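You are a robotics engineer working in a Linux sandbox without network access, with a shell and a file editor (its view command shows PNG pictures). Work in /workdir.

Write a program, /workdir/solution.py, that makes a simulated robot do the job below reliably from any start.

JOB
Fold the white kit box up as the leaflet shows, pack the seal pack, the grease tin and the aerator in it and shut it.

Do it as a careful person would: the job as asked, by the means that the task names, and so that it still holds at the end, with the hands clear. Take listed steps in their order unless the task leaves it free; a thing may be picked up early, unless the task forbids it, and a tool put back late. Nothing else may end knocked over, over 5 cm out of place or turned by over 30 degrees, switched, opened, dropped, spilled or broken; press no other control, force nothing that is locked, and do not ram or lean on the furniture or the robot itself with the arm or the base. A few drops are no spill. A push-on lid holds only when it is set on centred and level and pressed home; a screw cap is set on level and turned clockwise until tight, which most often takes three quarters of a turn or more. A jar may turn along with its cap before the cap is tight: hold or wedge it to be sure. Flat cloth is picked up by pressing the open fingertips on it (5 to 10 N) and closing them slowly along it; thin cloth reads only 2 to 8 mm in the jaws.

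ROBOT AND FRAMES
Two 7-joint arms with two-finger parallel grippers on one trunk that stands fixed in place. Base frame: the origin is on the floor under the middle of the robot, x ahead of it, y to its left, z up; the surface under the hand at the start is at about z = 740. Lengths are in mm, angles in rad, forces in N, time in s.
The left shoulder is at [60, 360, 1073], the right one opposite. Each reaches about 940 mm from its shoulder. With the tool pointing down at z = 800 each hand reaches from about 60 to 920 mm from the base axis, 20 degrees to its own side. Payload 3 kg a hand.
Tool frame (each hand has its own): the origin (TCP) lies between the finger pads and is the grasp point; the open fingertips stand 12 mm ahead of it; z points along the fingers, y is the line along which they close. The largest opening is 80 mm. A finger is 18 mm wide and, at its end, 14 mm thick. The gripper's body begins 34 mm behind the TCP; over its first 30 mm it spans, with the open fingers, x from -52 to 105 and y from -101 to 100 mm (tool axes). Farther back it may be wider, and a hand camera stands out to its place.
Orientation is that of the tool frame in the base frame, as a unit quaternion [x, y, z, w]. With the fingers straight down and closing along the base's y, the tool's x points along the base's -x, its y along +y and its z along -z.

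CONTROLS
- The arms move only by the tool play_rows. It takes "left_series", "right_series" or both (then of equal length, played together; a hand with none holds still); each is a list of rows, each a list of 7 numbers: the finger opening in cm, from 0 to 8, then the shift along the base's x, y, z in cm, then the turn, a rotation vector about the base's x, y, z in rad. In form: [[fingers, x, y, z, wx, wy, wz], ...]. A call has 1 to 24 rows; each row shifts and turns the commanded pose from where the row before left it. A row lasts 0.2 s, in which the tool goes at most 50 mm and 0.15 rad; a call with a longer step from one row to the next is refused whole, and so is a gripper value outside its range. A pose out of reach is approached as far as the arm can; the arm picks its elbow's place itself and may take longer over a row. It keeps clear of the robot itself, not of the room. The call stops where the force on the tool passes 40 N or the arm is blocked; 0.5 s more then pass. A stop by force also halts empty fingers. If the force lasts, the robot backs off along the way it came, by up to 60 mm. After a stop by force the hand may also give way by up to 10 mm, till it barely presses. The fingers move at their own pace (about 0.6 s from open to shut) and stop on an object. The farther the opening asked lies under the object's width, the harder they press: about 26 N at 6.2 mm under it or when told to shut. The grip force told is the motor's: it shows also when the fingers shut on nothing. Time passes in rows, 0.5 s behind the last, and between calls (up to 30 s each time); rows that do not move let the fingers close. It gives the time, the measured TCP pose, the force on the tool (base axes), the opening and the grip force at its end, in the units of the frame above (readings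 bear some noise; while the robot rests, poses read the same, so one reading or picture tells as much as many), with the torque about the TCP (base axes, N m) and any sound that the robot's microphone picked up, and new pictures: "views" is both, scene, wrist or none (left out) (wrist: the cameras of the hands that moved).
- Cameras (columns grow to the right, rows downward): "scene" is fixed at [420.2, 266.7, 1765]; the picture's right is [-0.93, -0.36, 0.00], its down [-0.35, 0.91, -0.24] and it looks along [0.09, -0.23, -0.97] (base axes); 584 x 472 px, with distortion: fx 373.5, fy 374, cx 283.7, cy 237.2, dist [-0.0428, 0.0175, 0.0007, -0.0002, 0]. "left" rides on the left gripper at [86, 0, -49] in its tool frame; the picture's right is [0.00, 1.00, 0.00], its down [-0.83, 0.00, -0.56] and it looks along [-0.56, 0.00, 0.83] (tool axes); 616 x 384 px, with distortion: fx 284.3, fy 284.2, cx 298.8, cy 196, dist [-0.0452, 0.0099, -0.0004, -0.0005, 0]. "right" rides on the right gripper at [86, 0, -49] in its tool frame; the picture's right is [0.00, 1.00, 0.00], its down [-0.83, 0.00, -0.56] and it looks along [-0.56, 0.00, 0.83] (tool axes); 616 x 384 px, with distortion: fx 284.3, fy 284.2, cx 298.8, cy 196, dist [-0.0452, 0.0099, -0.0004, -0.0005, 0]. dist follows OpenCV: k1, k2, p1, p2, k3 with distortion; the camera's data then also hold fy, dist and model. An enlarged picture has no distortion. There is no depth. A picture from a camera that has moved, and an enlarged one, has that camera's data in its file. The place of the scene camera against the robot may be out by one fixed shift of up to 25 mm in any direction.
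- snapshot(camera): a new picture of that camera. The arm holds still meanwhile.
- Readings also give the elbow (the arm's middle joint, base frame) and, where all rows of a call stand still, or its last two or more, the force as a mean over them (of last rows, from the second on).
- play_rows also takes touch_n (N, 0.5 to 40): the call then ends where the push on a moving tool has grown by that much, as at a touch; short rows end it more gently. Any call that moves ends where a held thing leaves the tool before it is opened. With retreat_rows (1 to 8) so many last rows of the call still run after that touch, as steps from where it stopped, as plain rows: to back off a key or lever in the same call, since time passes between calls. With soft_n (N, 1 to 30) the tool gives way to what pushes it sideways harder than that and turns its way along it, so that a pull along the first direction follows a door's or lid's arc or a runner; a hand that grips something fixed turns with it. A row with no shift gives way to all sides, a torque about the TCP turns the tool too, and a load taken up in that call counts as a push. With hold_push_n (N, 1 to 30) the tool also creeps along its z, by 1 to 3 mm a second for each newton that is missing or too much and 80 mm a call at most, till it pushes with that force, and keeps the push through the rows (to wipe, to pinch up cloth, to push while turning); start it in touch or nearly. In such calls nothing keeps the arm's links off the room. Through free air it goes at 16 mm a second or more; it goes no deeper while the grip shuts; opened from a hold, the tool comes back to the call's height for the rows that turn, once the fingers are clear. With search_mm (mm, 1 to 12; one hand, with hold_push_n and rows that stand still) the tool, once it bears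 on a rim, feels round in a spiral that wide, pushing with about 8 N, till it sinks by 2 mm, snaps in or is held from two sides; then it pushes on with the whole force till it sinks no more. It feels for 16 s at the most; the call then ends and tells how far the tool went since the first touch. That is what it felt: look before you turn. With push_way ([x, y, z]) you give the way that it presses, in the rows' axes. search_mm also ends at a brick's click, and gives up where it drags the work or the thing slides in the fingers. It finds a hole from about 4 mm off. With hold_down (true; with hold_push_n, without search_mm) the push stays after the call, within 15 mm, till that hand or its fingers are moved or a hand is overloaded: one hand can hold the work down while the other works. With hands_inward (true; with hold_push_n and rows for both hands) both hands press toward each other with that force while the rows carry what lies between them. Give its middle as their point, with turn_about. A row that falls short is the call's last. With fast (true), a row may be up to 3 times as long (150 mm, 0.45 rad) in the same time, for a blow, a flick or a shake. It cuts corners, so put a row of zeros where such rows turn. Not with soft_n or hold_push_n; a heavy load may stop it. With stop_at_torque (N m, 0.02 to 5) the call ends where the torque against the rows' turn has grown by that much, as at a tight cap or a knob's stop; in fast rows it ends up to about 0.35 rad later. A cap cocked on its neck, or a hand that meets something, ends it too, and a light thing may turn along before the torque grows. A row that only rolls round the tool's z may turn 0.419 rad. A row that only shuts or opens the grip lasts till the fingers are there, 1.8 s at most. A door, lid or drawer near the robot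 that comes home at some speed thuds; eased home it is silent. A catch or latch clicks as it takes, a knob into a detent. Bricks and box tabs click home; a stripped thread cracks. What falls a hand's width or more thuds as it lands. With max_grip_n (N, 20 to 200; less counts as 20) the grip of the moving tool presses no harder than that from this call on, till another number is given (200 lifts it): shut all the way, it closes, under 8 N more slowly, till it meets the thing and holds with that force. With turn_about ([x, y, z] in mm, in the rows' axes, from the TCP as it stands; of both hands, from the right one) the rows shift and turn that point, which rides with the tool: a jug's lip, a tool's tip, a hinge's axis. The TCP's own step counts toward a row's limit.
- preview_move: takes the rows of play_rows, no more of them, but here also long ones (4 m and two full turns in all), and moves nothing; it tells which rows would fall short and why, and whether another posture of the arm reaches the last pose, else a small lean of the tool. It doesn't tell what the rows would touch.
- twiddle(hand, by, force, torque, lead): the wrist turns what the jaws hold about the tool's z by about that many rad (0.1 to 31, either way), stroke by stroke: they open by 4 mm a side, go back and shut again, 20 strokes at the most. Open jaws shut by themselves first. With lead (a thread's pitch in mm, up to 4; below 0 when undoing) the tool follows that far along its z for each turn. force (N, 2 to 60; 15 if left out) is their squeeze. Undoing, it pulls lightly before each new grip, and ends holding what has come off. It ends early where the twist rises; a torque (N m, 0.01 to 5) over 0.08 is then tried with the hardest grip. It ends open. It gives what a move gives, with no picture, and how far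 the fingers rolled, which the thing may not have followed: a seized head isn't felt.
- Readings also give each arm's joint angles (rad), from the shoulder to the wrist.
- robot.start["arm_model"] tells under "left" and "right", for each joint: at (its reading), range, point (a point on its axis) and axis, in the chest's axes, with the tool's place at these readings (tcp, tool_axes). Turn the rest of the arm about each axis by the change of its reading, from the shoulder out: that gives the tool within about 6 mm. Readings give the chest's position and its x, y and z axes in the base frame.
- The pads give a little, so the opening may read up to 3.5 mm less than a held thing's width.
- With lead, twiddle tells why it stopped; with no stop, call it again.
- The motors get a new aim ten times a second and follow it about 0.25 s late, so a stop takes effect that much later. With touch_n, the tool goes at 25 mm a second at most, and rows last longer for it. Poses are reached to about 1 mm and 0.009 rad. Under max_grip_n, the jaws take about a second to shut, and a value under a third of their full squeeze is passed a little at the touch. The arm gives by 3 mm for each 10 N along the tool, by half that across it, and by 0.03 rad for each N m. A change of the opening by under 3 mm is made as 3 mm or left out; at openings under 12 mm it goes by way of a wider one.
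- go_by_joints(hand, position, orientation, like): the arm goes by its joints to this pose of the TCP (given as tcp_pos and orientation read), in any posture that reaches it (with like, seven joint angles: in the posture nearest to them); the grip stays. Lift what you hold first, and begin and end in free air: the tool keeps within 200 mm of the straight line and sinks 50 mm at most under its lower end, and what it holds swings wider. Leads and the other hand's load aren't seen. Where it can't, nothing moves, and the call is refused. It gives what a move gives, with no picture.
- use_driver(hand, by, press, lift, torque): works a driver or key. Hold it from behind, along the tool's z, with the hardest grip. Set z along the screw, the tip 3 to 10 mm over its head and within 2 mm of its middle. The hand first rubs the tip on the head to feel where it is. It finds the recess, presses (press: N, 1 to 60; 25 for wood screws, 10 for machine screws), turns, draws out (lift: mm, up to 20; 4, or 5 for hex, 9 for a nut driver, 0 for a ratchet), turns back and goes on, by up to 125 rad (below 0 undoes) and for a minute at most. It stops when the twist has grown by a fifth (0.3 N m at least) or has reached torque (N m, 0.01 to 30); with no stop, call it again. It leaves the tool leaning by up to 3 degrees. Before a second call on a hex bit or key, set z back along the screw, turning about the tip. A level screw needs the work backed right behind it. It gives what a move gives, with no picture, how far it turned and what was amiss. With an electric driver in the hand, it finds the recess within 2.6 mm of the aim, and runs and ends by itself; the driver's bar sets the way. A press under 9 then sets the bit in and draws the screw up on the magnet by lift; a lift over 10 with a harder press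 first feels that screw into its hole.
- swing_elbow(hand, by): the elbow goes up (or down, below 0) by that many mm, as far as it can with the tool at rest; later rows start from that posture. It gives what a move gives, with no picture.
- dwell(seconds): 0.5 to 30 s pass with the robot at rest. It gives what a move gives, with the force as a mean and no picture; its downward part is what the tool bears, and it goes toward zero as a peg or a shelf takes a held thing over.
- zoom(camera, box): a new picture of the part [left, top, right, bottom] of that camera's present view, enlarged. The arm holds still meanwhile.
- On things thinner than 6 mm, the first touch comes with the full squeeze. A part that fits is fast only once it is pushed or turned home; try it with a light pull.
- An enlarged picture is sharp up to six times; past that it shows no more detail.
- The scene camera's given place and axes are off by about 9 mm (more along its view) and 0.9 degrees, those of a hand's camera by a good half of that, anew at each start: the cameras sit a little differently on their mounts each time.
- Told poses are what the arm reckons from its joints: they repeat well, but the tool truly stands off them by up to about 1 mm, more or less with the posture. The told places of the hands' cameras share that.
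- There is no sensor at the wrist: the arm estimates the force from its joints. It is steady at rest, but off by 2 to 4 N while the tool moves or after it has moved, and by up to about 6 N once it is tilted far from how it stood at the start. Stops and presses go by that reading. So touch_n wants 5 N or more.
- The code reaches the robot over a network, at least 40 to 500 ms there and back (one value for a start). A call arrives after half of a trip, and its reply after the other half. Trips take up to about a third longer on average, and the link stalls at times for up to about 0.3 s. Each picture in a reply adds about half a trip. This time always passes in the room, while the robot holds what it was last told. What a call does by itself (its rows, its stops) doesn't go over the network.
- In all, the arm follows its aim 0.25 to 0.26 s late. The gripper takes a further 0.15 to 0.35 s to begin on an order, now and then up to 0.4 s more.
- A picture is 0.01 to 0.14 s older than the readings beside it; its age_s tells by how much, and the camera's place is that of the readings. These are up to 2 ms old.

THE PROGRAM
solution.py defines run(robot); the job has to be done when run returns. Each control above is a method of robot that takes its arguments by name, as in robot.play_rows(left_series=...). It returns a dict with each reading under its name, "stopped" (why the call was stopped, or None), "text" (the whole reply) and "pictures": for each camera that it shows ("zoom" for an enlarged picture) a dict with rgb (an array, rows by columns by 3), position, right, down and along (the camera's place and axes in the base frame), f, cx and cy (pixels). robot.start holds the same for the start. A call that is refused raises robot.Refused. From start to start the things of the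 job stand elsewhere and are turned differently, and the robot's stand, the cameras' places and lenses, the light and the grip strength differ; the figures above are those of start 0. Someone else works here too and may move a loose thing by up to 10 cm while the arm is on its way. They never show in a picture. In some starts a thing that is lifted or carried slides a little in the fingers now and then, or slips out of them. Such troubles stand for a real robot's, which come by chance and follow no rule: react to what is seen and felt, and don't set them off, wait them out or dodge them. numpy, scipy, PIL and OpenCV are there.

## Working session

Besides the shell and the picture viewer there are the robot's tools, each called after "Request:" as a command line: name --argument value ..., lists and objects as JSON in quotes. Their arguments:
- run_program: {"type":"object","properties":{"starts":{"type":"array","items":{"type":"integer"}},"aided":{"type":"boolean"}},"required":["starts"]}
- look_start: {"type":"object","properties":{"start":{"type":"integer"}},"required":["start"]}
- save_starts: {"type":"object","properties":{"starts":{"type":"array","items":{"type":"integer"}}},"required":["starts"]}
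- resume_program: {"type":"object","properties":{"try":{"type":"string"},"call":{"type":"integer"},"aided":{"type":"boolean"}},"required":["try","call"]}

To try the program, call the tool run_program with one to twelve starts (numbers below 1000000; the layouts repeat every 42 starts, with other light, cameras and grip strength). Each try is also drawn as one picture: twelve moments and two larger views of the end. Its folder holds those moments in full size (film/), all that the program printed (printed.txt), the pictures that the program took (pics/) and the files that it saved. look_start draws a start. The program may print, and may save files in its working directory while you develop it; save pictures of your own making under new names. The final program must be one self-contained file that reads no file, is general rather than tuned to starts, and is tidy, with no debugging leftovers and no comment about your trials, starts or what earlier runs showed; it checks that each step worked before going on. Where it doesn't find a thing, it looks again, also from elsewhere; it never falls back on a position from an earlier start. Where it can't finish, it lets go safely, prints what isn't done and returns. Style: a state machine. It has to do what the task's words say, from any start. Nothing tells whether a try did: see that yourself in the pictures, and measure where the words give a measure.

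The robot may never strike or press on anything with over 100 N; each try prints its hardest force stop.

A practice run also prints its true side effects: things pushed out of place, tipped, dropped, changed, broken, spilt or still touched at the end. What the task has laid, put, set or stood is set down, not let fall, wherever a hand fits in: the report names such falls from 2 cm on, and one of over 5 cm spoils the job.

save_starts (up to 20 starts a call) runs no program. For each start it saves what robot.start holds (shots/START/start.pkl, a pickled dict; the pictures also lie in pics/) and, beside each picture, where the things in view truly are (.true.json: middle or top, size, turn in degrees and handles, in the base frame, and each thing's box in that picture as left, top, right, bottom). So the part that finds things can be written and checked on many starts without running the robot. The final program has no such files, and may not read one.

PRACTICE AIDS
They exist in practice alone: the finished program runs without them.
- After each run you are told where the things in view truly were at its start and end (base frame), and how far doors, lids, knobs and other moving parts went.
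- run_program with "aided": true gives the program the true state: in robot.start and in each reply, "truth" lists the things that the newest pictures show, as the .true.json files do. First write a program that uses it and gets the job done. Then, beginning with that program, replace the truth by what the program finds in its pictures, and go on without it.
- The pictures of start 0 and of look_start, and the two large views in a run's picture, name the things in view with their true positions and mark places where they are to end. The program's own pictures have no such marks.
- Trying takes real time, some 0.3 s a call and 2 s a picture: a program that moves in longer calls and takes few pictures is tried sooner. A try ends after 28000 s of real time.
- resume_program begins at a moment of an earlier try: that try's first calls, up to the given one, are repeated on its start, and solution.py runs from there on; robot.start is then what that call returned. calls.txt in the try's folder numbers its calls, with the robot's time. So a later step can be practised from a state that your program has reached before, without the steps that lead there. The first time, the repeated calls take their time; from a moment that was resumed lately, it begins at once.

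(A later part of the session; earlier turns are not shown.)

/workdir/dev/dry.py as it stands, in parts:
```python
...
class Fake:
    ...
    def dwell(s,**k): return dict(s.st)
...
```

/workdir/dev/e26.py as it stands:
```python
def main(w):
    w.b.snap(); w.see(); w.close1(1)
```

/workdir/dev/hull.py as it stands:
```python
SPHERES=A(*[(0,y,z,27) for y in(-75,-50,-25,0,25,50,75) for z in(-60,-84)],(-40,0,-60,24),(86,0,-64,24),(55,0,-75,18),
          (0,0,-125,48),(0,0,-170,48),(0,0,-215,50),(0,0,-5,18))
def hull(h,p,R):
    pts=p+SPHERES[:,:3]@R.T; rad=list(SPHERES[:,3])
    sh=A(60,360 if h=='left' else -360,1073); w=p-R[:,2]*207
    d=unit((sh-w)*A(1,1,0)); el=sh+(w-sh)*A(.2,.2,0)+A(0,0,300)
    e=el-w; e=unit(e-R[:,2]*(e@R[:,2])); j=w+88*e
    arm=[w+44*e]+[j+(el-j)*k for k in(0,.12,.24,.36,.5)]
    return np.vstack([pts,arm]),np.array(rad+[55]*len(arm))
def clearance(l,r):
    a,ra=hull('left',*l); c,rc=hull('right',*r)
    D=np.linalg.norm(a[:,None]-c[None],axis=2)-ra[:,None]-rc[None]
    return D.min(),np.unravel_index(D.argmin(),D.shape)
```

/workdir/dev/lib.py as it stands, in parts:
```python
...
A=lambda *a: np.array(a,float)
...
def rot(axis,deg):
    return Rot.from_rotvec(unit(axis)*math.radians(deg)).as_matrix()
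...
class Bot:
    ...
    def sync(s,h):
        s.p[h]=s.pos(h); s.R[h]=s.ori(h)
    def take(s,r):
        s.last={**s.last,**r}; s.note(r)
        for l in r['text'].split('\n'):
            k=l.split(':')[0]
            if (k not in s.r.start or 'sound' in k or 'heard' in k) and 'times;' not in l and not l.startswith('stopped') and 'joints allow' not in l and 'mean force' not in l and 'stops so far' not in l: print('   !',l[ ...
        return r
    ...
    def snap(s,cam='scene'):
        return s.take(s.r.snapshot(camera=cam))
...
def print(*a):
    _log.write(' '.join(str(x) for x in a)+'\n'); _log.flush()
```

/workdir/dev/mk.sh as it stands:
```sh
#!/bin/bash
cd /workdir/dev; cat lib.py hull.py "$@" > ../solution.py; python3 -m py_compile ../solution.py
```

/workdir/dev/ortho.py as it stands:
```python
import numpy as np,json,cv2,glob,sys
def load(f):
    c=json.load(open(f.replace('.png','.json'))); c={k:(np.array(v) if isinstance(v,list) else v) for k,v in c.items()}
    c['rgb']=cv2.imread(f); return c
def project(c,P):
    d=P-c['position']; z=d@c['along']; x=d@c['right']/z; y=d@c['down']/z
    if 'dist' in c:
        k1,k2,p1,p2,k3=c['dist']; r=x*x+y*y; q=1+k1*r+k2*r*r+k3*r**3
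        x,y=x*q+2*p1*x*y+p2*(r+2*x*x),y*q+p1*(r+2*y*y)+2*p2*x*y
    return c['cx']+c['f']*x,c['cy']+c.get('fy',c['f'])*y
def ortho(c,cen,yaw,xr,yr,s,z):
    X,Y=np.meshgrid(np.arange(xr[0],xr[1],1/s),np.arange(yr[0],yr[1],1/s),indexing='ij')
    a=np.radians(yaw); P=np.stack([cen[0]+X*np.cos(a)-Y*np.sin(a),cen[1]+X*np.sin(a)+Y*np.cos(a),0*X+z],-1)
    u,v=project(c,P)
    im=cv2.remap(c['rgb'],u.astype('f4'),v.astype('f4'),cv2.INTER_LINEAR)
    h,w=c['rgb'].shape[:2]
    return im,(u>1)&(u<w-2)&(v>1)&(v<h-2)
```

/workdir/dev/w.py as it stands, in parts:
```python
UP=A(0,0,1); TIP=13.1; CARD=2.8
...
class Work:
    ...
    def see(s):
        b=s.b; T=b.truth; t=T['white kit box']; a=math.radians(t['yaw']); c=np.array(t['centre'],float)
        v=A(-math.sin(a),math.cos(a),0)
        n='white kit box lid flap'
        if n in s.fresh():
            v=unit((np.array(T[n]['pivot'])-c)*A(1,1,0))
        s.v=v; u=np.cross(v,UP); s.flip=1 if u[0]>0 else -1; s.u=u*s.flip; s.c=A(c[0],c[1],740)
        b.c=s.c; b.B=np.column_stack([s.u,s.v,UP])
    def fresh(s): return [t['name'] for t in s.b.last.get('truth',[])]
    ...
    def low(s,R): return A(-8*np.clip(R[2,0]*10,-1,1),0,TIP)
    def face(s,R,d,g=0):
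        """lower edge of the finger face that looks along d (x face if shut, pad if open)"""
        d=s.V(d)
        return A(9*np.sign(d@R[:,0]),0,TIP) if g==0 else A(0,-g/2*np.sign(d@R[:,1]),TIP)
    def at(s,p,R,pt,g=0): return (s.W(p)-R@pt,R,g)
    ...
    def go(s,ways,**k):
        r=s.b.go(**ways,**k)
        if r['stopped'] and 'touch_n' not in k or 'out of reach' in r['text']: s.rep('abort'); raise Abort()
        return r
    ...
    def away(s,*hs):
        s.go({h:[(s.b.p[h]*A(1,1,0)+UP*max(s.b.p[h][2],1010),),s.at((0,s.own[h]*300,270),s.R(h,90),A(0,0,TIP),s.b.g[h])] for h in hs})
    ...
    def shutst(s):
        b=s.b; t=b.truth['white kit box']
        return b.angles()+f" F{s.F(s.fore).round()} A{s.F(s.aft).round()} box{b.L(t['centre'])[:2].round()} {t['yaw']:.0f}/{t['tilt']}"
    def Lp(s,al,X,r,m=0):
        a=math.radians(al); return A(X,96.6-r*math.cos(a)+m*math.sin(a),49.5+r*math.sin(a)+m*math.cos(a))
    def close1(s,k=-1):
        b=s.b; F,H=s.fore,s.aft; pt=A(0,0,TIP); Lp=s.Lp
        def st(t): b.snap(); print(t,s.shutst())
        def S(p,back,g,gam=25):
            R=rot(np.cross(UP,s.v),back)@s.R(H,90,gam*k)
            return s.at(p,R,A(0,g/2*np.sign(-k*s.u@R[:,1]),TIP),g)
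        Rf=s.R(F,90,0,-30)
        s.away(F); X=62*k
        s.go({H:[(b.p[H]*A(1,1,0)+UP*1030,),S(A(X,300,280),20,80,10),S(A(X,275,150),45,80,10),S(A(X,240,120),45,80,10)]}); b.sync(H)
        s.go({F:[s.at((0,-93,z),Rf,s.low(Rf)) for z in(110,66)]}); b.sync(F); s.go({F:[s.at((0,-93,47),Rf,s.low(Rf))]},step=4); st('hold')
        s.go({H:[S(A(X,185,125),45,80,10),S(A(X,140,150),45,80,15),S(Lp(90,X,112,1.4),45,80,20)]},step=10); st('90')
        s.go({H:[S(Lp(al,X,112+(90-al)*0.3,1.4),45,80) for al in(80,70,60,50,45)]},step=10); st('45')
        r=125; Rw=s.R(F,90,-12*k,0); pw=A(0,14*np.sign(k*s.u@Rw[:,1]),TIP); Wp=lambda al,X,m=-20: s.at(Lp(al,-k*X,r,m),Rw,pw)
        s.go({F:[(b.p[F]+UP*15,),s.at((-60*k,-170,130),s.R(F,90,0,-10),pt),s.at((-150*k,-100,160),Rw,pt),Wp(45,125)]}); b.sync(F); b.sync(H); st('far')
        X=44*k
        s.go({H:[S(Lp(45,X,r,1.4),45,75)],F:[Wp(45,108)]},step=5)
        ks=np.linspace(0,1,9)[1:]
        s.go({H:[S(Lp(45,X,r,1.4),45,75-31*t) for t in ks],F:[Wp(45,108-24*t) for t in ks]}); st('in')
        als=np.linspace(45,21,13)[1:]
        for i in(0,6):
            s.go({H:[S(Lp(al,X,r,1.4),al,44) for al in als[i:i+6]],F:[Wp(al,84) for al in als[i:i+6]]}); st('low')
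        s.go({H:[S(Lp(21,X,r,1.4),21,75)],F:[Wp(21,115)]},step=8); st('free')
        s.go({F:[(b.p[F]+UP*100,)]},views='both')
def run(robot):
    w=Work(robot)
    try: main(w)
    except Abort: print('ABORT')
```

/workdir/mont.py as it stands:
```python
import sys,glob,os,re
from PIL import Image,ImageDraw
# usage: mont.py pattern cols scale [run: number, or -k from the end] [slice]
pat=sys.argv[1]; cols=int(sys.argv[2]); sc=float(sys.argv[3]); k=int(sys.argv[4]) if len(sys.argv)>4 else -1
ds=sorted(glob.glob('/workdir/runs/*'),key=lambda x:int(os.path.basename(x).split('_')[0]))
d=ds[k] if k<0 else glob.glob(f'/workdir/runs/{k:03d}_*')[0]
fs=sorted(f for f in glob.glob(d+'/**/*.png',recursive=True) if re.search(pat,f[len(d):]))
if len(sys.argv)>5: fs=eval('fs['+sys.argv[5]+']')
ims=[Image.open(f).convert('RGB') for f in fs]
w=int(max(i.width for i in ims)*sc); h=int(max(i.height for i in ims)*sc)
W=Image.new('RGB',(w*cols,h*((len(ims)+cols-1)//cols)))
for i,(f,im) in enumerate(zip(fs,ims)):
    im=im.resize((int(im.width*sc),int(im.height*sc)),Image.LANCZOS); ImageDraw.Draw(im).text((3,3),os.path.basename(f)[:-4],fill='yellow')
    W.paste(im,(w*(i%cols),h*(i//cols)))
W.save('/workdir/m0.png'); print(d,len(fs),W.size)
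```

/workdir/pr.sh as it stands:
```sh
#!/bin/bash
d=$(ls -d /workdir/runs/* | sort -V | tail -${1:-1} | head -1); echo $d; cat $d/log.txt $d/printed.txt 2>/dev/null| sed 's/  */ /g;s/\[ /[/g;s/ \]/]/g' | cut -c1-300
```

Request:
resume_program --try "056_start24" --call 233 --aided true

```text
start 24: the program ran to its end; ended at 573 s after 16 calls; force stops 1, the hardest at 43 N; side effects: kit box lid is still touched; kit box right dust is still touched; kit box left dust is still touched; picture: runs/057_start24/film.png
truly, at the start (base frame, mm): white kit box middle [580.0, 10.0, 741.0], turned 176.0 degrees; seal pack middle [757.0, 238.0, 750.0], turned 52.0 degrees; white kit box inside top [580.0, 8.0, 743.0], turned 176.0 degrees; grease tin middle [816.0, 340.0, 750.0], turned -145.0 degrees; aerator middle [653.0, -572.0, 749.0], turned 133.0 degrees; white kit box left lid wing middle [667.0, -237.0, 741.0], turned to 0.0 degrees (shut 90.0, open 0.0); white kit box lid middle [561.0, -226.0, 741.0], turned to 0.0 degrees (shut 90.0, open 0.0); white kit box inner wall middle [594.0, 184.0, 741.0], turned to 0.0 degrees (shut 90.0, open 0.0); white kit box wall top middle [591.0, 157.0, 741.0], turned to -0.0 degrees (shut 90.0, open 0.0); white kit box lid flap middle [553.0, -336.0, 741.0], turned to 0.0 degrees (shut 90.0, open 0.0); white kit box front wall middle [589.0, 130.0, 741.0], turned to -0.0 degrees (shut 90.0, open 0.0); white kit box back wall middle [570.0, -111.0, 741.0], turned to -0.0 degrees (shut 90.0, open 0.0); white kit box right front ear middle [474.0, 141.0, 741.0], turned to -0.0 degrees (shut 90.0, open 0.0); white kit box left back ear middle [686.0, -119.0, 741.0], turned to 0.0 degrees (shut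 90.0, open 0.0); white kit box right lid wing middle [456.0, -221.0, 741.0], turned to 0.0 degrees (shut 90.0, open 0.0); white kit box left front ear middle [705.0, 123.0, 741.0], turned to -0.0 degrees (shut 90.0, open 0.0)
truly, at the end (base frame, mm): white kit box middle [564.0, 58.0, 741.0], turned 179.0 degrees; white kit box inside top [564.0, 56.0, 743.0], turned 179.0 degrees; white kit box left lid wing middle [655.0, 35.0, 849.0], turned to 77.7 degrees (shut 90.0, open 0.0); white kit box right lid wing middle [474.0, 38.0, 849.0], turned to 79.3 degrees (shut 90.0, open 0.0); white kit box lid middle [564.0, 21.0, 858.0], turned to 42.6 degrees (shut 90.0, open 0.0); white kit box right side middle [473.0, 59.0, 766.0], turned to 91.6 degrees (shut 90.0, open 0.0); white kit box left side middle [655.0, 57.0, 766.0], turned to 91.6 degrees (shut 90.0, open 0.0); white kit box left back ear middle [627.0, -36.0, 765.0], turned to 89.5 degrees (shut 90.0, open 0.0); white kit box right back ear middle [499.0, -35.0, 765.0], turned to 89.5 degrees (shut 90.0, open 0.0); white kit box right front ear middle [504.0, 152.0, 765.0], turned to 89.6 degrees (shut 90.0, open 0.0); white kit box back wall middle [563.0, -39.0, 766.0], turned to 88.6 degrees (shut 90.0, open 0.0); white kit box wall top middle [566.0, 152.0, 790.0], turned to 81.1 degrees (shut 90.0, open 0.0); white kit box inner wall middle [565.0, 148.0, 767.0], turned to 98.0 degrees (shut 90.0, open 0.0); leaflet middle [919.0, -201.0, 873.0], turned -96.0 degrees
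truly, parts that move: white kit box left lid wing turns from 90 (shut) to 0 (open) degrees: 0 at the start, 0 to 77.7 on the way, 77.7 at the end; white kit box lid turns from 90 (shut) to 0 (open) degrees: 0 at the start, 0 to 43.7 on the way, 42.6 at the end; white kit box inner wall turns from 90 (shut) to 0 (open) degrees: 0 at the start, 0 to 98 on the way, 98 at the end; white kit box wall top turns from 90 (shut) to 0 (open) degrees: -0 at the start, -0 to 81.1 on the way, 81.1 at the end; white kit box lid flap turns from 90 (shut) to 0 (open) degrees: 0 at the start, 0 to 54.7 on the way, 54.6 at the end; white kit box front wall turns from 90 (shut) to 0 (open) degrees: -0 at the start, -0 to 89.5 on the way, 89.5 at the end; white kit box back wall turns from 90 (shut) to 0 (open) degrees: -0 at the start, -0 to 90.5 on the way, 88.6 at the end; white kit box right front ear turns from 90 (shut) to 0 (open) degrees: -0 at the start, -0 to 89.6 on the way, 89.6 at the end
```

```bash
cd /workdir; ./pr.sh; python3 mont.py 'pics/.*(scene|left|right)' 4 0.6
```

```text
/workdir/runs/057_start24
 ! taken
 ! taken
hold wt=81 rfe=90 iw=98 rs=90 fw=90 rw=60 flap=55 lid=22 rbe=86 ls=89 lw=60 lbe=84 bw=37 F[-4. 0. 13.] A[1. 5. 0.] box[0. 0.] 178/0
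 ! taken
90 wt=81 rfe=90 iw=98 rs=90 fw=90 rw=60 flap=55 lid=32 rbe=86 ls=89 lw=60 lbe=88 bw=69 F[-3. 1. 13.] A[2. 7. 1.] box[0. 0.] 178/0
 ! taken
45 wt=81 rfe=90 iw=98 rs=90 fw=90 rw=60 flap=55 lid=44 rbe=86 ls=89 lw=59 lbe=90 bw=90 F[-3. 1. 12.] A[1. 8. 3.] box[0. 0.] 178/0
 ! taken
far wt=81 rfe=90 iw=98 rs=90 fw=90 rw=60 flap=55 lid=44 rbe=90 ls=89 lw=58 lbe=90 bw=90 F[-2. -1. 1.] A[1. 6. 1.] box[-0. -1.] 179/0
 ! taken
in wt=81 rfe=90 iw=98 rs=92 fw=90 rw=76 flap=55 lid=42 rbe=90 ls=92 lw=76 lbe=90 bw=89 F[-24. 0. 11.] A[22. 6. -2.] box[2. -5.] 178/0
STOP: stopped in row 6 (left hand): the force on the tool passed its limit at 43 N (the readings are from after the stop); the commanded pose is now the measured one
[abort] t573 Ff[-10. -2. 4.] Fa[12. 6. 2.] wt=81 rfe=90 iw=98 rs=92 fw=90 rw=82 flap=55 lid=43 rbe=90 ls=92 lw=76 lbe=90 bw=89 box[9. -14.] 179/0
ABORT
/workdir/runs/057_start24 8 (1476, 566)
```

```bash
cd /workdir; ls runs/057_start24/pics | tr '\n' ' '; cd dev; python3 - <<'E'
from ortho import *
c=load('/workdir/shots/24/pics/000_right.png')
im,m=ortho(c,(580,10),176,(-150,150),(60,380),3,742.8)
c=load('/workdir/runs/055_start24/pics/218_right.png')
r=cv2.resize(c['rgb'][60:290,100:400],None,fx=3,fy=3,interpolation=cv2.INTER_CUBIC)
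o=np.zeros((900,960+900,3),'u1'); o[:,:960]=im; o[:690,960:]=r
cv2.imwrite('/workdir/m1.png',o)
E
```

```text
284_right.json 284_right.png 284_scene.json 284_scene.png 285_scene.json 285_scene.png 290_scene.json 290_scene.png 292_scene.json 292_scene.png 294_scene.json 294_scene.png 296_scene.json 296_scene.png 299_scene.json 299_scene.png 
```

View /workdir/m1.png

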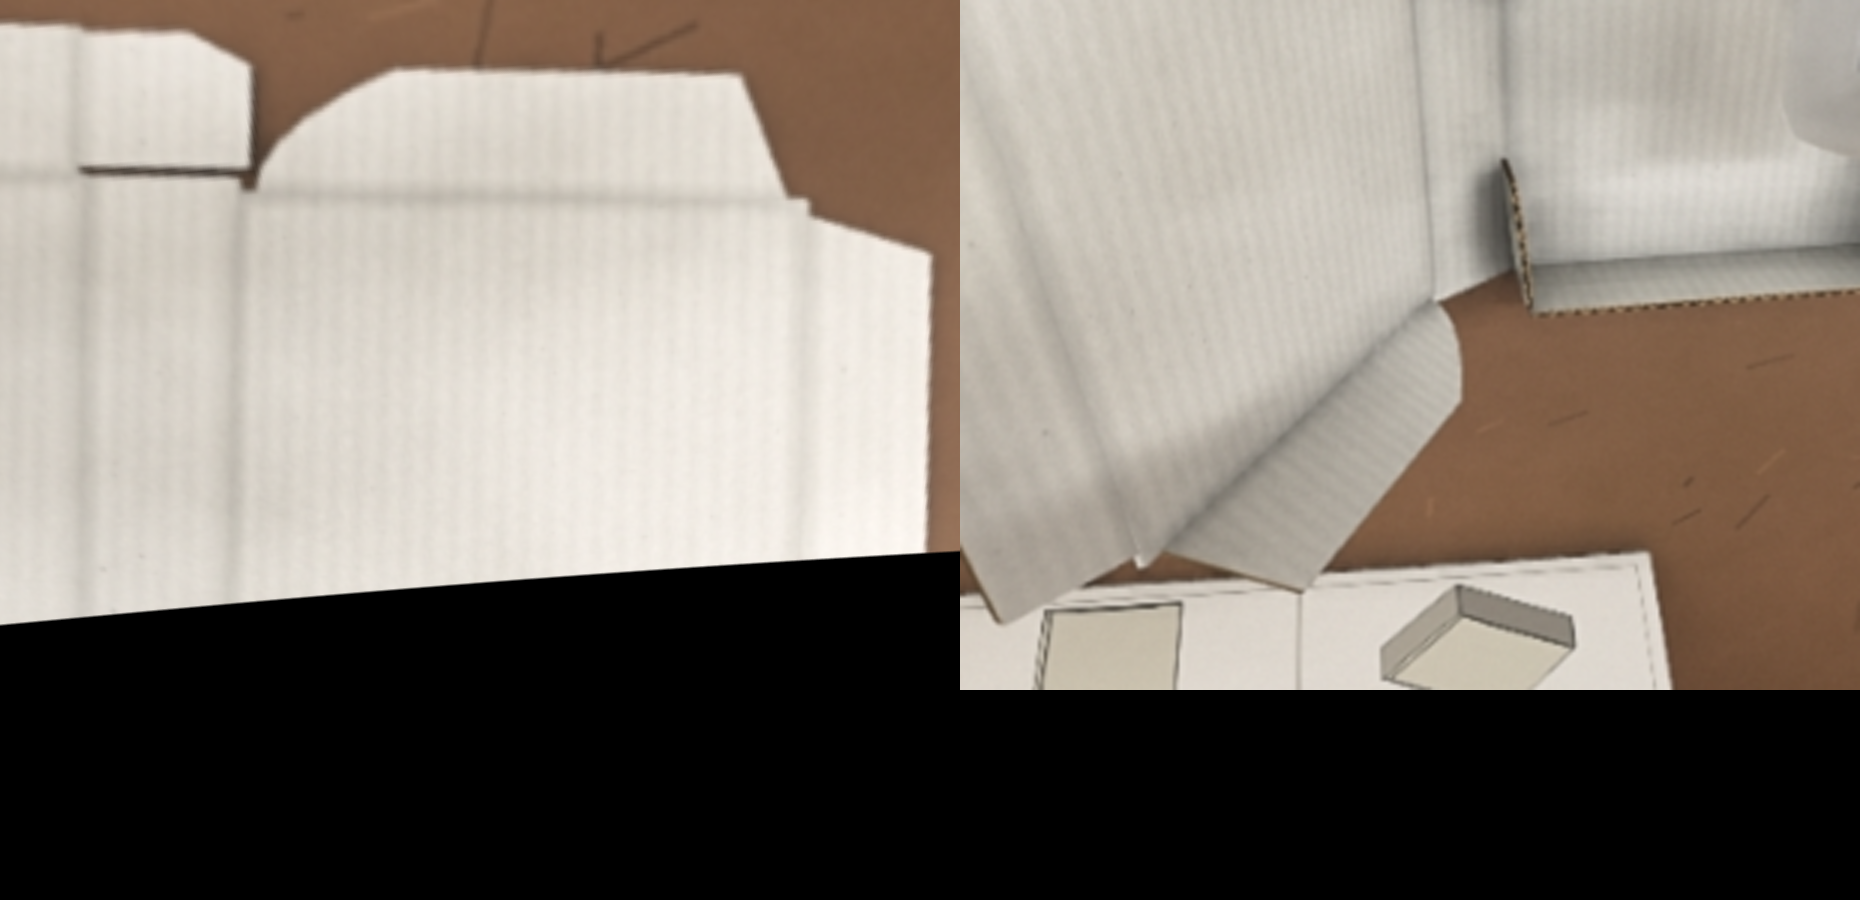

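View /workdir/runs/057_start24/film.png

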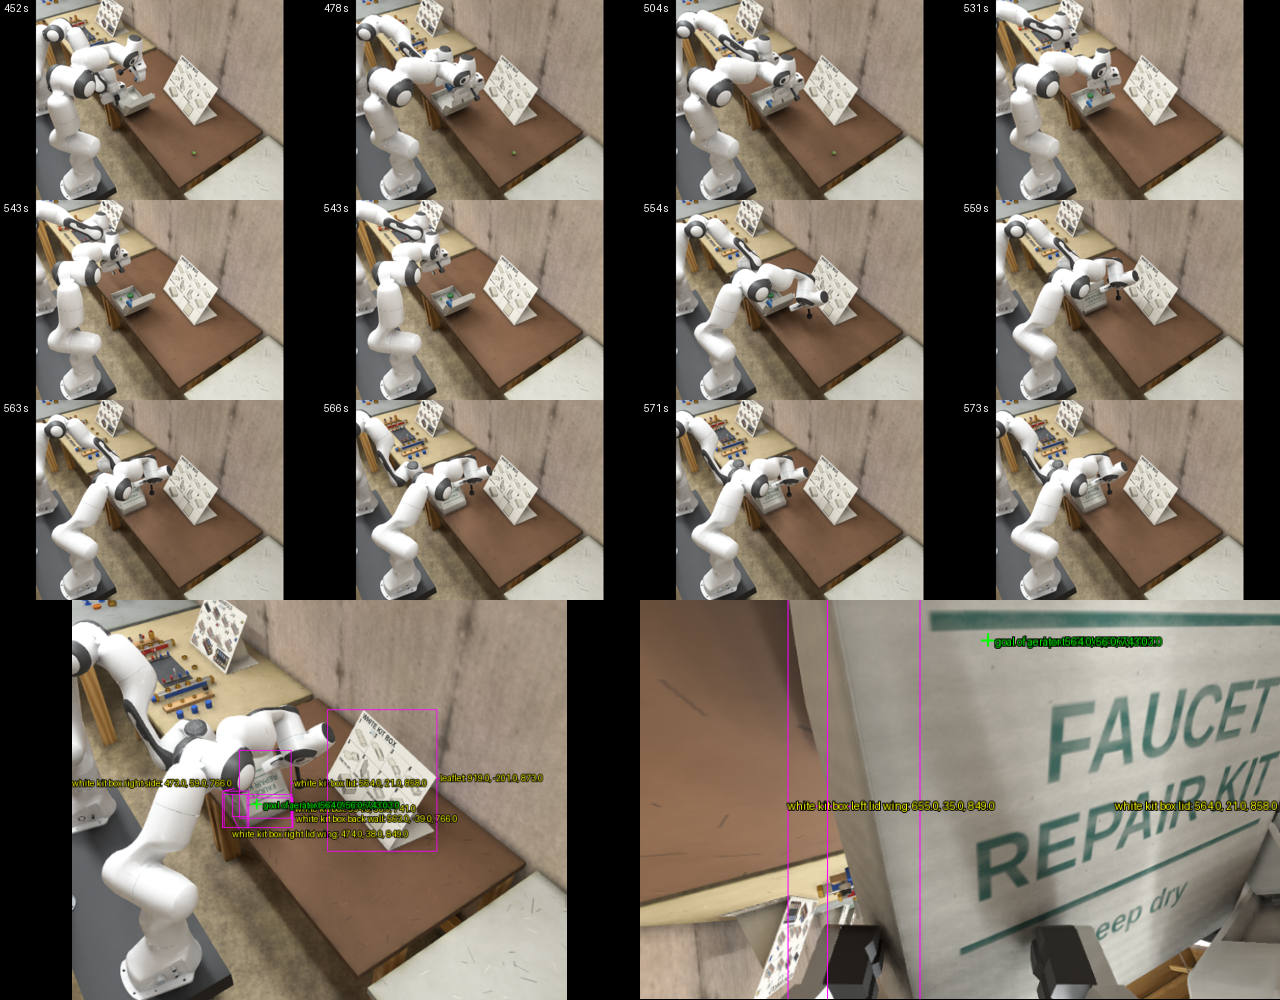

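```bash
cd /workdir; python3 - <<'E'
s=open('dev/w.py').read()
i=s.index('    def close1(s,k=-1):'); j=s.index('def run(robot):')
s=s[:i]+'''    def close1(s,k=1):
        b=s.b; F,H=s.fore,s.aft; pt=A(0,0,TIP); Lp=s.Lp; ax=np.cross(UP,s.v)
        def st(t): b.snap(); print(t,s.shutst())
        def S(p,back=45,g=80,gam=15):
            R=rot(ax,back)@s.R(H,90,gam*k)
            return s.at(p,R,A(0,g/2*np.sign(-k*s.u@R[:,1]),TIP),g)
        Rf=s.R(F,90,0,-30)
        s.away(F); X=48*k
        s.go({H:[(b.p[H]*A(1,1,0)+UP*1030,),S(A(X,300,280),20),S(A(X,275,150)),S(A(X,240,120))]}); b.sync(H)
        s.go({F:[s.at((0,-93,z),Rf,s.low(Rf)) for z in(110,66)]}); b.sync(F); s.go({F:[s.at((0,-93,47),Rf,s.low(Rf))]},step=4); st('hold')
        A0=63; r=125
        s.go({H:[S(p) for p in(A(X,185,125),A(X,140,150),Lp(90,X,112,1.4),Lp(75,X,118,1.4),Lp(A0,X,r,1.4))]},step=10); st('up')
        Rw=rot(ax,30)@s.R(F,90,-20*k,0); pw=A(0,54*np.sign(k*s.u@Rw[:,1]),TIP); Wp=lambda al,X,m=-16: s.at(Lp(al,-k*X,r+10,m),Rw,pw,80)
        s.go({F:[(b.p[F]+UP*15,),s.at((-60*k,-150,130),s.R(F,90,0,-10),pt,80),s.at((-190*k,-60,170),s.R(F,90,-10*k),pt),Wp(A0,125)]}); b.sync(F); b.sync(H); st('far')
        X=6.5*k
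        s.go({H:[S(Lp(A0,X,r,1.4))],F:[Wp(A0,83)]},step=4); st('in')
        als=np.linspace(A0,21,19)[1:]
        for i in(0,6,12):
            s.go({H:[S(Lp(al,X,r,1.4),min(45,al)) for al in als[i:i+6]],F:[Wp(al,83) for al in als[i:i+6]]}); st('low')
        s.go({H:[S(Lp(21,X+25*k,r,1.4),21)],F:[Wp(21,115)]},step=8); st('free')
        s.go({F:[(b.p[F]+UP*100,)]},views='both')
'''+s[j:]
open('dev/w.py','w').write(s)
E
cd dev; for k in -1 1; do sed -i "s/w.close1(.*)/w.close1($k)/" e26.py; ./mk.sh w.py e26.py; python3 dry.py 24 25 556,44,178 500,80,180 580,80,180 655,80,180 500,20,180 655,20,180; done
```

```text
(556.0, 44.0, 178.0) calls 12 close1:391 ERR 91; close1:393 ERR 83; close1:396 clear 17(26, 17) ERR 42 l4 0.07; close1:397 clear 21(26, 17) ERR 47 l4 0.08; close1:398 ERR 49 l4 0.08
(500.0, 80.0, 180.0) calls 12 close1:386 r4 0.06; close1:389 r6 0.00; close1:391 ERR 4; close1:393 ERR 24 l4 0.00; close1:396 ERR 128 l4 0.00; close1:397 ERR 128 l4 0.00; close1:398 ERR 25 l4 0.00
(580.0, 80.0, 180.0) calls 12 close1:391 ERR 95; close1:393 ERR 87; close1:396 clear 13(26, 19) ERR 46; close1:397 clear 17(26, 19) ERR 52; close1:398 ERR 55
(655.0, 80.0, 180.0) calls 12 close1:391 ERR 167; close1:393 ERR 157; close1:396 clear -2(25, 18) ERR 112; close1:397 clear 0(25, 18) ERR 119; close1:398 clear 17(25, 18) ERR 127
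(500.0, 20.0, 180.0) calls 12 close1:386 r4 0.03; close1:389 r6 0.00; close1:391 ERR 45; close1:393 ERR 41 r6 0.02; close1:396 ERR 70 r1 0.00; close1:397 ERR 70 r1 0.00
(655.0, 20.0, 180.0) calls 12 close1:391 ERR 205; close1:393 ERR 194; close1:396 clear 14(24, 18) ERR 148; close1:397 clear 17(24, 18) ERR 153; close1:398 ERR 162
(556.0, 44.0, 178.0) calls 12 
(500.0, 80.0, 180.0) calls 12 close1:391 l4 0.03
(580.0, 80.0, 180.0) calls 12 
(655.0, 80.0, 180.0) calls 12 close1:397 ERR 18
(500.0, 20.0, 180.0) calls 12 
(655.0, 20.0, 180.0) calls 12 
```

Request:
resume_program --try "056_start24" --call 233 --aided true

```text
start 24: the program ran to its end; ended at 579 s after 21 calls; force stops 0; side effects: none; picture: runs/058_start24/film.png
truly, at the start (base frame, mm): white kit box middle [580.0, 10.0, 741.0], turned 176.0 degrees; seal pack middle [757.0, 238.0, 750.0], turned 52.0 degrees; white kit box inside top [580.0, 8.0, 743.0], turned 176.0 degrees; grease tin middle [816.0, 340.0, 750.0], turned -145.0 degrees; aerator middle [653.0, -572.0, 749.0], turned 133.0 degrees; white kit box left lid wing middle [667.0, -237.0, 741.0], turned to 0.0 degrees (shut 90.0, open 0.0); white kit box lid middle [561.0, -226.0, 741.0], turned to 0.0 degrees (shut 90.0, open 0.0); white kit box inner wall middle [594.0, 184.0, 741.0], turned to 0.0 degrees (shut 90.0, open 0.0); white kit box wall top middle [591.0, 157.0, 741.0], turned to -0.0 degrees (shut 90.0, open 0.0); white kit box lid flap middle [553.0, -336.0, 741.0], turned to 0.0 degrees (shut 90.0, open 0.0); white kit box front wall middle [589.0, 130.0, 741.0], turned to -0.0 degrees (shut 90.0, open 0.0); white kit box back wall middle [570.0, -111.0, 741.0], turned to -0.0 degrees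 (shut 90.0, open 0.0); white kit box right front ear middle [474.0, 141.0, 741.0], turned to -0.0 degrees (shut 90.0, open 0.0); white kit box left back ear middle [686.0, -119.0, 741.0], turned to 0.0 degrees (shut 90.0, open 0.0); white kit box right lid wing middle [456.0, -221.0, 741.0], turned to 0.0 degrees (shut 90.0, open 0.0); white kit box left front ear middle [705.0, 123.0, 741.0], turned to -0.0 degrees (shut 90.0, open 0.0)
truly, at the end (base frame, mm): white kit box middle [557.0, 48.0, 741.0], turned -180.0 degrees; white kit box left lid wing middle [645.0, 45.0, 805.0], turned to 86.9 degrees (shut 90.0, open 0.0); white kit box left side middle [649.0, 48.0, 766.0], turned to 88.8 degrees (shut 90.0, open 0.0); white kit box lid middle [557.0, 35.0, 822.0], turned to 71.9 degrees (shut 90.0, open 0.0); white kit box lid flap middle [557.0, 137.0, 843.0], turned to 54.5 degrees (shut 90.0, open 0.0); white kit box wall top middle [557.0, 141.0, 790.0], turned to 82.3 degrees (shut 90.0, open 0.0); white kit box inner wall middle [557.0, 138.0, 767.0], turned to 96.8 degrees (shut 90.0, open 0.0); white kit box front wall middle [557.0, 145.0, 766.0], turned to 89.5 degrees (shut 90.0, open 0.0); white kit box right lid wing middle [470.0, 44.0, 805.0], turned to 87.8 degrees (shut 90.0, open 0.0); white kit box back wall middle [558.0, -50.0, 766.0], turned to 87.3 degrees (shut 90.0, open 0.0); white kit box right side middle [466.0, 48.0, 766.0], turned to 89.9 degrees (shut 90.0, open 0.0); leaflet middle [919.0, -201.0, 873.0], turned -96.0 degrees
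truly, parts that move: white kit box left lid wing turns from 90 (shut) to 0 (open) degrees: 0 at the start, 0 to 94.6 on the way, 86.9 at the end; white kit box lid turns from 90 (shut) to 0 (open) degrees: 0 at the start, 0 to 73 on the way, 71.9 at the end; white kit box inner wall turns from 90 (shut) to 0 (open) degrees: 0 at the start, 0 to 98 on the way, 96.8 at the end; white kit box wall top turns from 90 (shut) to 0 (open) degrees: -0 at the start, -0 to 82.3 on the way, 82.3 at the end; white kit box lid flap turns from 90 (shut) to 0 (open) degrees: 0 at the start, 0 to 54.7 on the way, 54.5 at the end; white kit box front wall turns from 90 (shut) to 0 (open) degrees: -0 at the start, -0 to 89.5 on the way, 89.5 at the end; white kit box back wall turns from 90 (shut) to 0 (open) degrees: -0 at the start, -0 to 87.3 on the way, 87.3 at the end; white kit box right front ear turns from 90 (shut) to 0 (open) degrees: -0 at the start, -0 to -0 on the way, -0 at the end
```

```bash
cd /workdir; ./pr.sh | grep -v taken
```

```text
/workdir/runs/058_start24
hold wt=81 iw=98 rs=90 fw=90 rw=60 flap=55 lid=22 ls=89 lw=60 lbe=84 bw=37 F[-3. 1. 12.] A[1. 5. 1.] box[0. 0.] 178/0
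up wt=82 iw=97 rs=90 fw=90 rw=60 flap=54 lid=38 ls=89 lw=60 lbe=89 bw=82 F[-1. 0. 13.] A[0. 5. 1.] box[-0. -3.] 178/0
far wt=82 iw=97 rs=90 fw=90 rw=60 flap=54 lid=38 ls=89 lw=60 lbe=89 bw=81 F[-1. -0. 1.] A[1. 6. 1.] box[-0. -3.] 178/0
in wt=82 iw=97 rs=90 fw=90 rw=96 flap=54 lid=40 ls=89 lw=90 lbe=89 bw=79 F[-12. -0. -1.] A[11. 5. 3.] box[-0. -4.] 178/0
low wt=82 iw=97 rs=90 fw=90 rw=97 flap=54 lid=50 ls=89 lw=94 lbe=89 bw=82 F[-8. -0. 4.] A[9. 6. 1.] box[-0. -5.] 179/0
low wt=82 iw=97 rs=90 fw=90 rw=99 flap=54 lid=60 ls=89 lw=95 lbe=89 bw=86 F[-8. 0. 2.] A[8. 7. 1.] box[-0. -4.] -180/0
low wt=82 iw=97 rs=90 fw=90 rw=99 flap=54 lid=73 ls=89 lw=93 lbe=89 bw=87 F[-8. -0. 1.] A[7. 5. 3.] box[-0. -3.] -180/0
free wt=82 iw=97 rs=90 fw=90 rw=88 flap=54 lid=72 ls=89 lw=87 lbe=89 bw=87 F[-1. 0. 1.] A[-0. 5. 1.] box[-0. -3.] -180/0
```

```bash
cd /workdir; tail -3 runs/058_start24/calls.txt; python3 - <<'E'
s=open('dev/w.py').read()
new='''    def close2(s):
        b=s.b; F,H=s.fore,s.aft; pt=A(0,0,TIP); Lp=s.Lp
        def st(t): b.snap(); print(t,s.shutst())
        Rh=s.R(H,90,0,12); ph=s.face(Rh,A(0,-1,0)); Hs=lambda y,z: s.at((0,y,z),Rh,ph,0)
        def S(al,r,g,m=1.4):
            R=s.R(F,0,0,al-20); return s.at(Lp(al,0,r,m),R,A(0,g/2*np.sign(s.v@R[:,1]),TIP),g)
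        s.go({H:[(b.p[H]-b.R[H][:,2]*50,),Hs(135,150),Hs(125,40)]})
        s.go({F:[s.at((-100,-170,230),s.R(F,45),pt,80),S(21,150,80,70)]}); b.sync(F); b.sync(H)
        s.go({F:[S(21,150,80)],H:[Hs(97,40)]},step=8); st('on')
        s.go({F:[S(21,150-22*t,80-30*t) for t in np.linspace(0,1,11)[1:]]}); st('in')
        s.go({F:[S(al,128,50) for al in np.linspace(21,10.5,8)[1:]]}); st('low')
        s.go({F:[S(10.5,160,50)]},step=8); st('out')
        s.go({F:[S(al,160,50) for al in np.linspace(10.5,-1.5,8)[1:]]}); st('shut')
        b.take(s.r.dwell(seconds=5)); s.go({F:[(b.p[F]+UP*60,)]},step=10); st('off'); s.go({H:[Hs(125,40),Hs(125,150)]},step=10); st('off2'); s.away(F,H)
        for k in range(2): b.take(s.r.dwell(seconds=20)); st('wait')
def run(robot):'''
s=s.replace('def run(robot):',new)
open('dev/w.py','w').write(s)
open('dev/e27.py','w').write('''def main(w):
    w.b.snap(); w.see(); w.close2()
''')
E
cd dev; ./mk.sh w.py e27.py; cat > /tmp/e.py <<'E'
def main(w):
    w.close1(); w.close2()
E
./mk.sh w.py /tmp/e.py; python3 dry.py 24 25 556,44,178 500,80,180 580,80,180 655,80,180 500,20,180 655,20,180;  ./mk.sh w.py e27.py
```

```text
252 576.8 s play_rows
253 577.1 s snapshot
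254 578.6 s play_rows
(556.0, 44.0, 178.0) calls 22 close2:408 clear 23(0, 14); close2:409 clear 24(0, 14)
(500.0, 80.0, 180.0) calls 22 close1:391 l4 0.03; close2:408 clear 23(0, 14); close2:409 clear 24(0, 14)
(580.0, 80.0, 180.0) calls 22 close2:408 clear 23(0, 14); close2:409 clear 24(0, 14)
(655.0, 80.0, 180.0) calls 22 away:175 ERR 181 r4 0.00; close1:397 ERR 18; close2:405 ERR 170 r4 0.00; close2:407 ERR 161 r4 0.00; close2:408 clear 23(0, 14); close2:409 clear 24(0, 14); close2:412 ERR 167 r4 0.00
(500.0, 20.0, 180.0) calls 22 close2:408 clear 23(0, 14); close2:409 clear 24(0, 14)
(655.0, 20.0, 180.0) calls 22 close2:408 clear 23(0, 14); close2:409 clear 24(0, 14)
```

Request:
resume_program --try "058_start24" --call 254 --aided true

```text
start 24: the program ran to its end; ended at 600 s after 12 calls; force stops 1, the hardest at 49 N; side effects: kit box lid is still touched; picture: runs/059_start24/film.png
truly, at the start (base frame, mm): white kit box middle [580.0, 10.0, 741.0], turned 176.0 degrees; seal pack middle [757.0, 238.0, 750.0], turned 52.0 degrees; white kit box inside top [580.0, 8.0, 743.0], turned 176.0 degrees; grease tin middle [816.0, 340.0, 750.0], turned -145.0 degrees; aerator middle [653.0, -572.0, 749.0], turned 133.0 degrees; white kit box left lid wing middle [667.0, -237.0, 741.0], turned to 0.0 degrees (shut 90.0, open 0.0); white kit box lid middle [561.0, -226.0, 741.0], turned to 0.0 degrees (shut 90.0, open 0.0); white kit box inner wall middle [594.0, 184.0, 741.0], turned to 0.0 degrees (shut 90.0, open 0.0); white kit box wall top middle [591.0, 157.0, 741.0], turned to -0.0 degrees (shut 90.0, open 0.0); white kit box lid flap middle [553.0, -336.0, 741.0], turned to 0.0 degrees (shut 90.0, open 0.0); white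 kit box front wall middle [589.0, 130.0, 741.0], turned to -0.0 degrees (shut 90.0, open 0.0); white kit box back wall middle [570.0, -111.0, 741.0], turned to -0.0 degrees (shut 90.0, open 0.0); white kit box right front ear middle [474.0, 141.0, 741.0], turned to -0.0 degrees (shut 90.0, open 0.0); white kit box left back ear middle [686.0, -119.0, 741.0], turned to 0.0 degrees (shut 90.0, open 0.0); white kit box right lid wing middle [456.0, -221.0, 741.0], turned to 0.0 degrees (shut 90.0, open 0.0); white kit box left front ear middle [705.0, 123.0, 741.0], turned to -0.0 degrees (shut 90.0, open 0.0)
truly, at the end (base frame, mm): white kit box middle [558.0, 31.0, 741.0], turned -180.0 degrees; white kit box wall top middle [558.0, 125.0, 790.0], turned to 82.3 degrees (shut 90.0, open 0.0); white kit box front wall middle [558.0, 128.0, 766.0], turned to 89.5 degrees (shut 90.0, open 0.0); white kit box inner wall middle [558.0, 121.0, 767.0], turned to 96.8 degrees (shut 90.0, open 0.0); white kit box back wall middle [558.0, -67.0, 766.0], turned to 86.5 degrees (shut 90.0, open 0.0); white kit box lid flap middle [558.0, 121.0, 835.0], turned to 54.7 degrees (shut 90.0, open 0.0); white kit box lid middle [558.0, 19.0, 818.0], turned to 75.3 degrees (shut 90.0, open 0.0); white kit box right lid wing middle [470.0, 28.0, 801.0], turned to 87.7 degrees (shut 90.0, open 0.0); white kit box right side middle [466.0, 31.0, 766.0], turned to 89.9 degrees (shut 90.0, open 0.0); leaflet middle [919.0, -201.0, 873.0], turned -96.0 degrees
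truly, parts that move: white kit box left lid wing turns from 90 (shut) to 0 (open) degrees: 0 at the start, 0 to 94.6 on the way, 86.9 at the end; white kit box lid turns from 90 (shut) to 0 (open) degrees: 0 at the start, 0 to 77.5 on the way, 75.3 at the end; white kit box inner wall turns from 90 (shut) to 0 (open) degrees: 0 at the start, 0 to 98 on the way, 96.8 at the end; white kit box wall top turns from 90 (shut) to 0 (open) degrees: -0 at the start, -0 to 82.3 on the way, 82.3 at the end; white kit box lid flap turns from 90 (shut) to 0 (open) degrees: 0 at the start, 0 to 58.2 on the way, 54.7 at the end; white kit box front wall turns from 90 (shut) to 0 (open) degrees: -0 at the start, -0 to 89.5 on the way, 89.5 at the end; white kit box back wall turns from 90 (shut) to 0 (open) degrees: -0 at the start, -0 to 87.3 on the way, 86.5 at the end; white kit box right front ear turns from 90 (shut) to 0 (open) degrees: -0 at the start, -0 to -0 on the way, -0 at the end
```

```bash
cd /workdir; ./pr.sh | grep -v taken
```

```text
/workdir/runs/059_start24
on ls=89 lid=73 flap=58 wt=82 iw=97 fw=90 rw=88 bw=87 rs=90 F[-1. 1. 4.] A[-1. 3. 2.] box[0. -17.] 180/0
in ls=89 lid=73 flap=57 wt=82 iw=97 fw=90 rw=88 bw=87 rs=90 F[0. -0. 3.] A[-0. 3. 1.] box[0. -17.] 180/0
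low ls=89 lid=78 flap=55 wt=82 iw=97 fw=90 rw=88 bw=87 rs=90 F[-1. -2. 3.] A[-0. 2. 1.] box[0. -17.] 180/0
out ls=89 lid=78 flap=55 wt=82 iw=97 fw=90 rw=88 bw=87 rs=90 F[-0. -1. 3.] A[-0. 2. 1.] box[0. -17.] 180/0
STOP: stopped in row 7 (right hand): the force on the tool passed its limit at 49 N (the readings are from after the stop); the commanded pose is now the measured one
[abort] t600 Ff[-2. -2. 6.] Fa[-1. 1. 1.] ls=89 lid=75 flap=55 wt=82 iw=97 fw=90 rw=88 bw=86 rs=90 box[1. -17.] -180/0
ABORT
```

```bash
cd /workdir; python3 - <<'E'
s=open('dev/w.py').read()
s=s.replace("if n in s.fresh():","if n in s.fresh() and (np.array(T[n]['pivot'])-c)@v>150:")
open('dev/w.py','w').write(s)
E
cd dev; ./mk.sh w.py e27.py
```

```text
(no output)
```

Request:
resume_program --try "058_start24" --call 254 --aided true

```text
start 24: the program ran to its end; ended at 659 s after 23 calls; force stops 0; side effects: none; picture: runs/060_start24/film.png
truly, at the start (base frame, mm): white kit box middle [580.0, 10.0, 741.0], turned 176.0 degrees; seal pack middle [757.0, 238.0, 750.0], turned 52.0 degrees; white kit box inside top [580.0, 8.0, 743.0], turned 176.0 degrees; grease tin middle [816.0, 340.0, 750.0], turned -145.0 degrees; aerator middle [653.0, -572.0, 749.0], turned 133.0 degrees; white kit box left lid wing middle [667.0, -237.0, 741.0], turned to 0.0 degrees (shut 90.0, open 0.0); white kit box lid middle [561.0, -226.0, 741.0], turned to 0.0 degrees (shut 90.0, open 0.0); white kit box inner wall middle [594.0, 184.0, 741.0], turned to 0.0 degrees (shut 90.0, open 0.0); white kit box wall top middle [591.0, 157.0, 741.0], turned to -0.0 degrees (shut 90.0, open 0.0); white kit box lid flap middle [553.0, -336.0, 741.0], turned to 0.0 degrees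 (shut 90.0, open 0.0); white kit box front wall middle [589.0, 130.0, 741.0], turned to -0.0 degrees (shut 90.0, open 0.0); white kit box back wall middle [570.0, -111.0, 741.0], turned to -0.0 degrees (shut 90.0, open 0.0); white kit box right front ear middle [474.0, 141.0, 741.0], turned to -0.0 degrees (shut 90.0, open 0.0); white kit box left back ear middle [686.0, -119.0, 741.0], turned to 0.0 degrees (shut 90.0, open 0.0); white kit box right lid wing middle [456.0, -221.0, 741.0], turned to 0.0 degrees (shut 90.0, open 0.0); white kit box left front ear middle [705.0, 123.0, 741.0], turned to -0.0 degrees (shut 90.0, open 0.0)
truly, at the end (base frame, mm): white kit box middle [557.0, 55.0, 741.0], turned 180.0 degrees; white kit box wall top middle [558.0, 148.0, 790.0], turned to 82.3 degrees (shut 90.0, open 0.0); white kit box front wall middle [558.0, 151.0, 766.0], turned to 89.5 degrees (shut 90.0, open 0.0); white kit box inner wall middle [558.0, 144.0, 767.0], turned to 96.8 degrees (shut 90.0, open 0.0); white kit box lid flap middle [558.0, 140.0, 767.0], turned to 86.9 degrees (shut 90.0, open 0.0); white kit box back wall middle [557.0, -43.0, 766.0], turned to 87.9 degrees (shut 90.0, open 0.0); white kit box lid middle [557.0, 48.0, 788.0], turned to 92.9 degrees (shut 90.0, open 0.0); white kit box right lid wing middle [469.0, 51.0, 769.0], turned to 87.8 degrees (shut 90.0, open 0.0); white kit box right side middle [466.0, 55.0, 766.0], turned to 89.9 degrees (shut 90.0, open 0.0); white kit box left side middle [649.0, 54.0, 766.0], turned to 89.3 degrees (shut 90.0, open 0.0); leaflet middle [919.0, -201.0, 873.0], turned -96.0 degrees
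truly, parts that move: white kit box left lid wing turns from 90 (shut) to 0 (open) degrees: 0 at the start, 0 to 87.7 on the way, 87.7 at the end; white kit box lid turns from 90 (shut) to 0 (open) degrees: 0 at the start, 0 to 92.9 on the way, 92.9 at the end; white kit box inner wall turns from 90 (shut) to 0 (open) degrees: 0 at the start, 0 to 96.8 on the way, 96.8 at the end; white kit box wall top turns from 90 (shut) to 0 (open) degrees: -0 at the start, -0 to 82.3 on the way, 82.3 at the end; white kit box lid flap turns from 90 (shut) to 0 (open) degrees: 0 at the start, 0 to 107.4 on the way, 86.9 at the end; white kit box front wall turns from 90 (shut) to 0 (open) degrees: -0 at the start, -0 to 89.5 on the way, 89.5 at the end; white kit box back wall turns from 90 (shut) to 0 (open) degrees: -0 at the start, -0 to 88 on the way, 87.9 at the end; white kit box right front ear turns from 90 (shut) to 0 (open) degrees: -0 at the start, -0 to -0 on the way, -0 at the end
```

```bash
cd /workdir; ./pr.sh | grep -v taken
```

```text
/workdir/runs/060_start24
on lw=87 ls=89 lid=72 flap=54 wt=82 iw=97 fw=90 rw=88 bw=87 rs=90 F[-0. -2. 1.] A[0. 2. 0.] box[0. -3.] -180/0
in lw=87 ls=89 lid=73 flap=103 wt=82 iw=97 fw=90 rw=88 bw=86 rs=90 F[1. -6. 5.] A[-0. 5. 2.] box[0. -2.] -180/0
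low lw=87 ls=89 lid=83 flap=107 wt=82 iw=97 fw=90 rw=88 bw=86 rs=90 F[1. -4. 4.] A[0. 5. 2.] box[1. -1.] 180/0
out lw=87 ls=89 lid=82 flap=91 wt=82 iw=97 fw=89 rw=88 bw=86 rs=90 F[0. 1. 1.] A[-0. 2. 2.] box[0. -6.] 180/0
shut lw=88 ls=89 lid=93 flap=87 wt=82 iw=97 fw=90 rw=88 bw=88 rs=90 F[-0. -0. 4.] A[-0. 2. 2.] box[0. -7.] 180/0
off lw=88 ls=89 lid=93 flap=87 wt=82 iw=97 fw=90 rw=88 bw=88 rs=90 F[0. 0. 1.] A[0. 1. 2.] box[0. -7.] 180/0
off2 lw=88 ls=89 lid=93 flap=87 wt=82 iw=97 fw=90 rw=88 bw=88 rs=90 F[0. 1. 2.] A[-0. 0. 2.] box[0. -7.] 180/0
wait lw=88 ls=89 lid=93 flap=87 wt=82 iw=97 fw=90 rw=88 bw=88 rs=90 F[0. 0. 1.] A[-1. 0. 0.] box[0. -7.] 180/0
wait lw=88 ls=89 lid=93 flap=87 wt=82 iw=97 fw=90 rw=88 bw=88 rs=90 F[0. 0. 1.] A[-1. 0. 0.] box[0. -7.] 180/0
```

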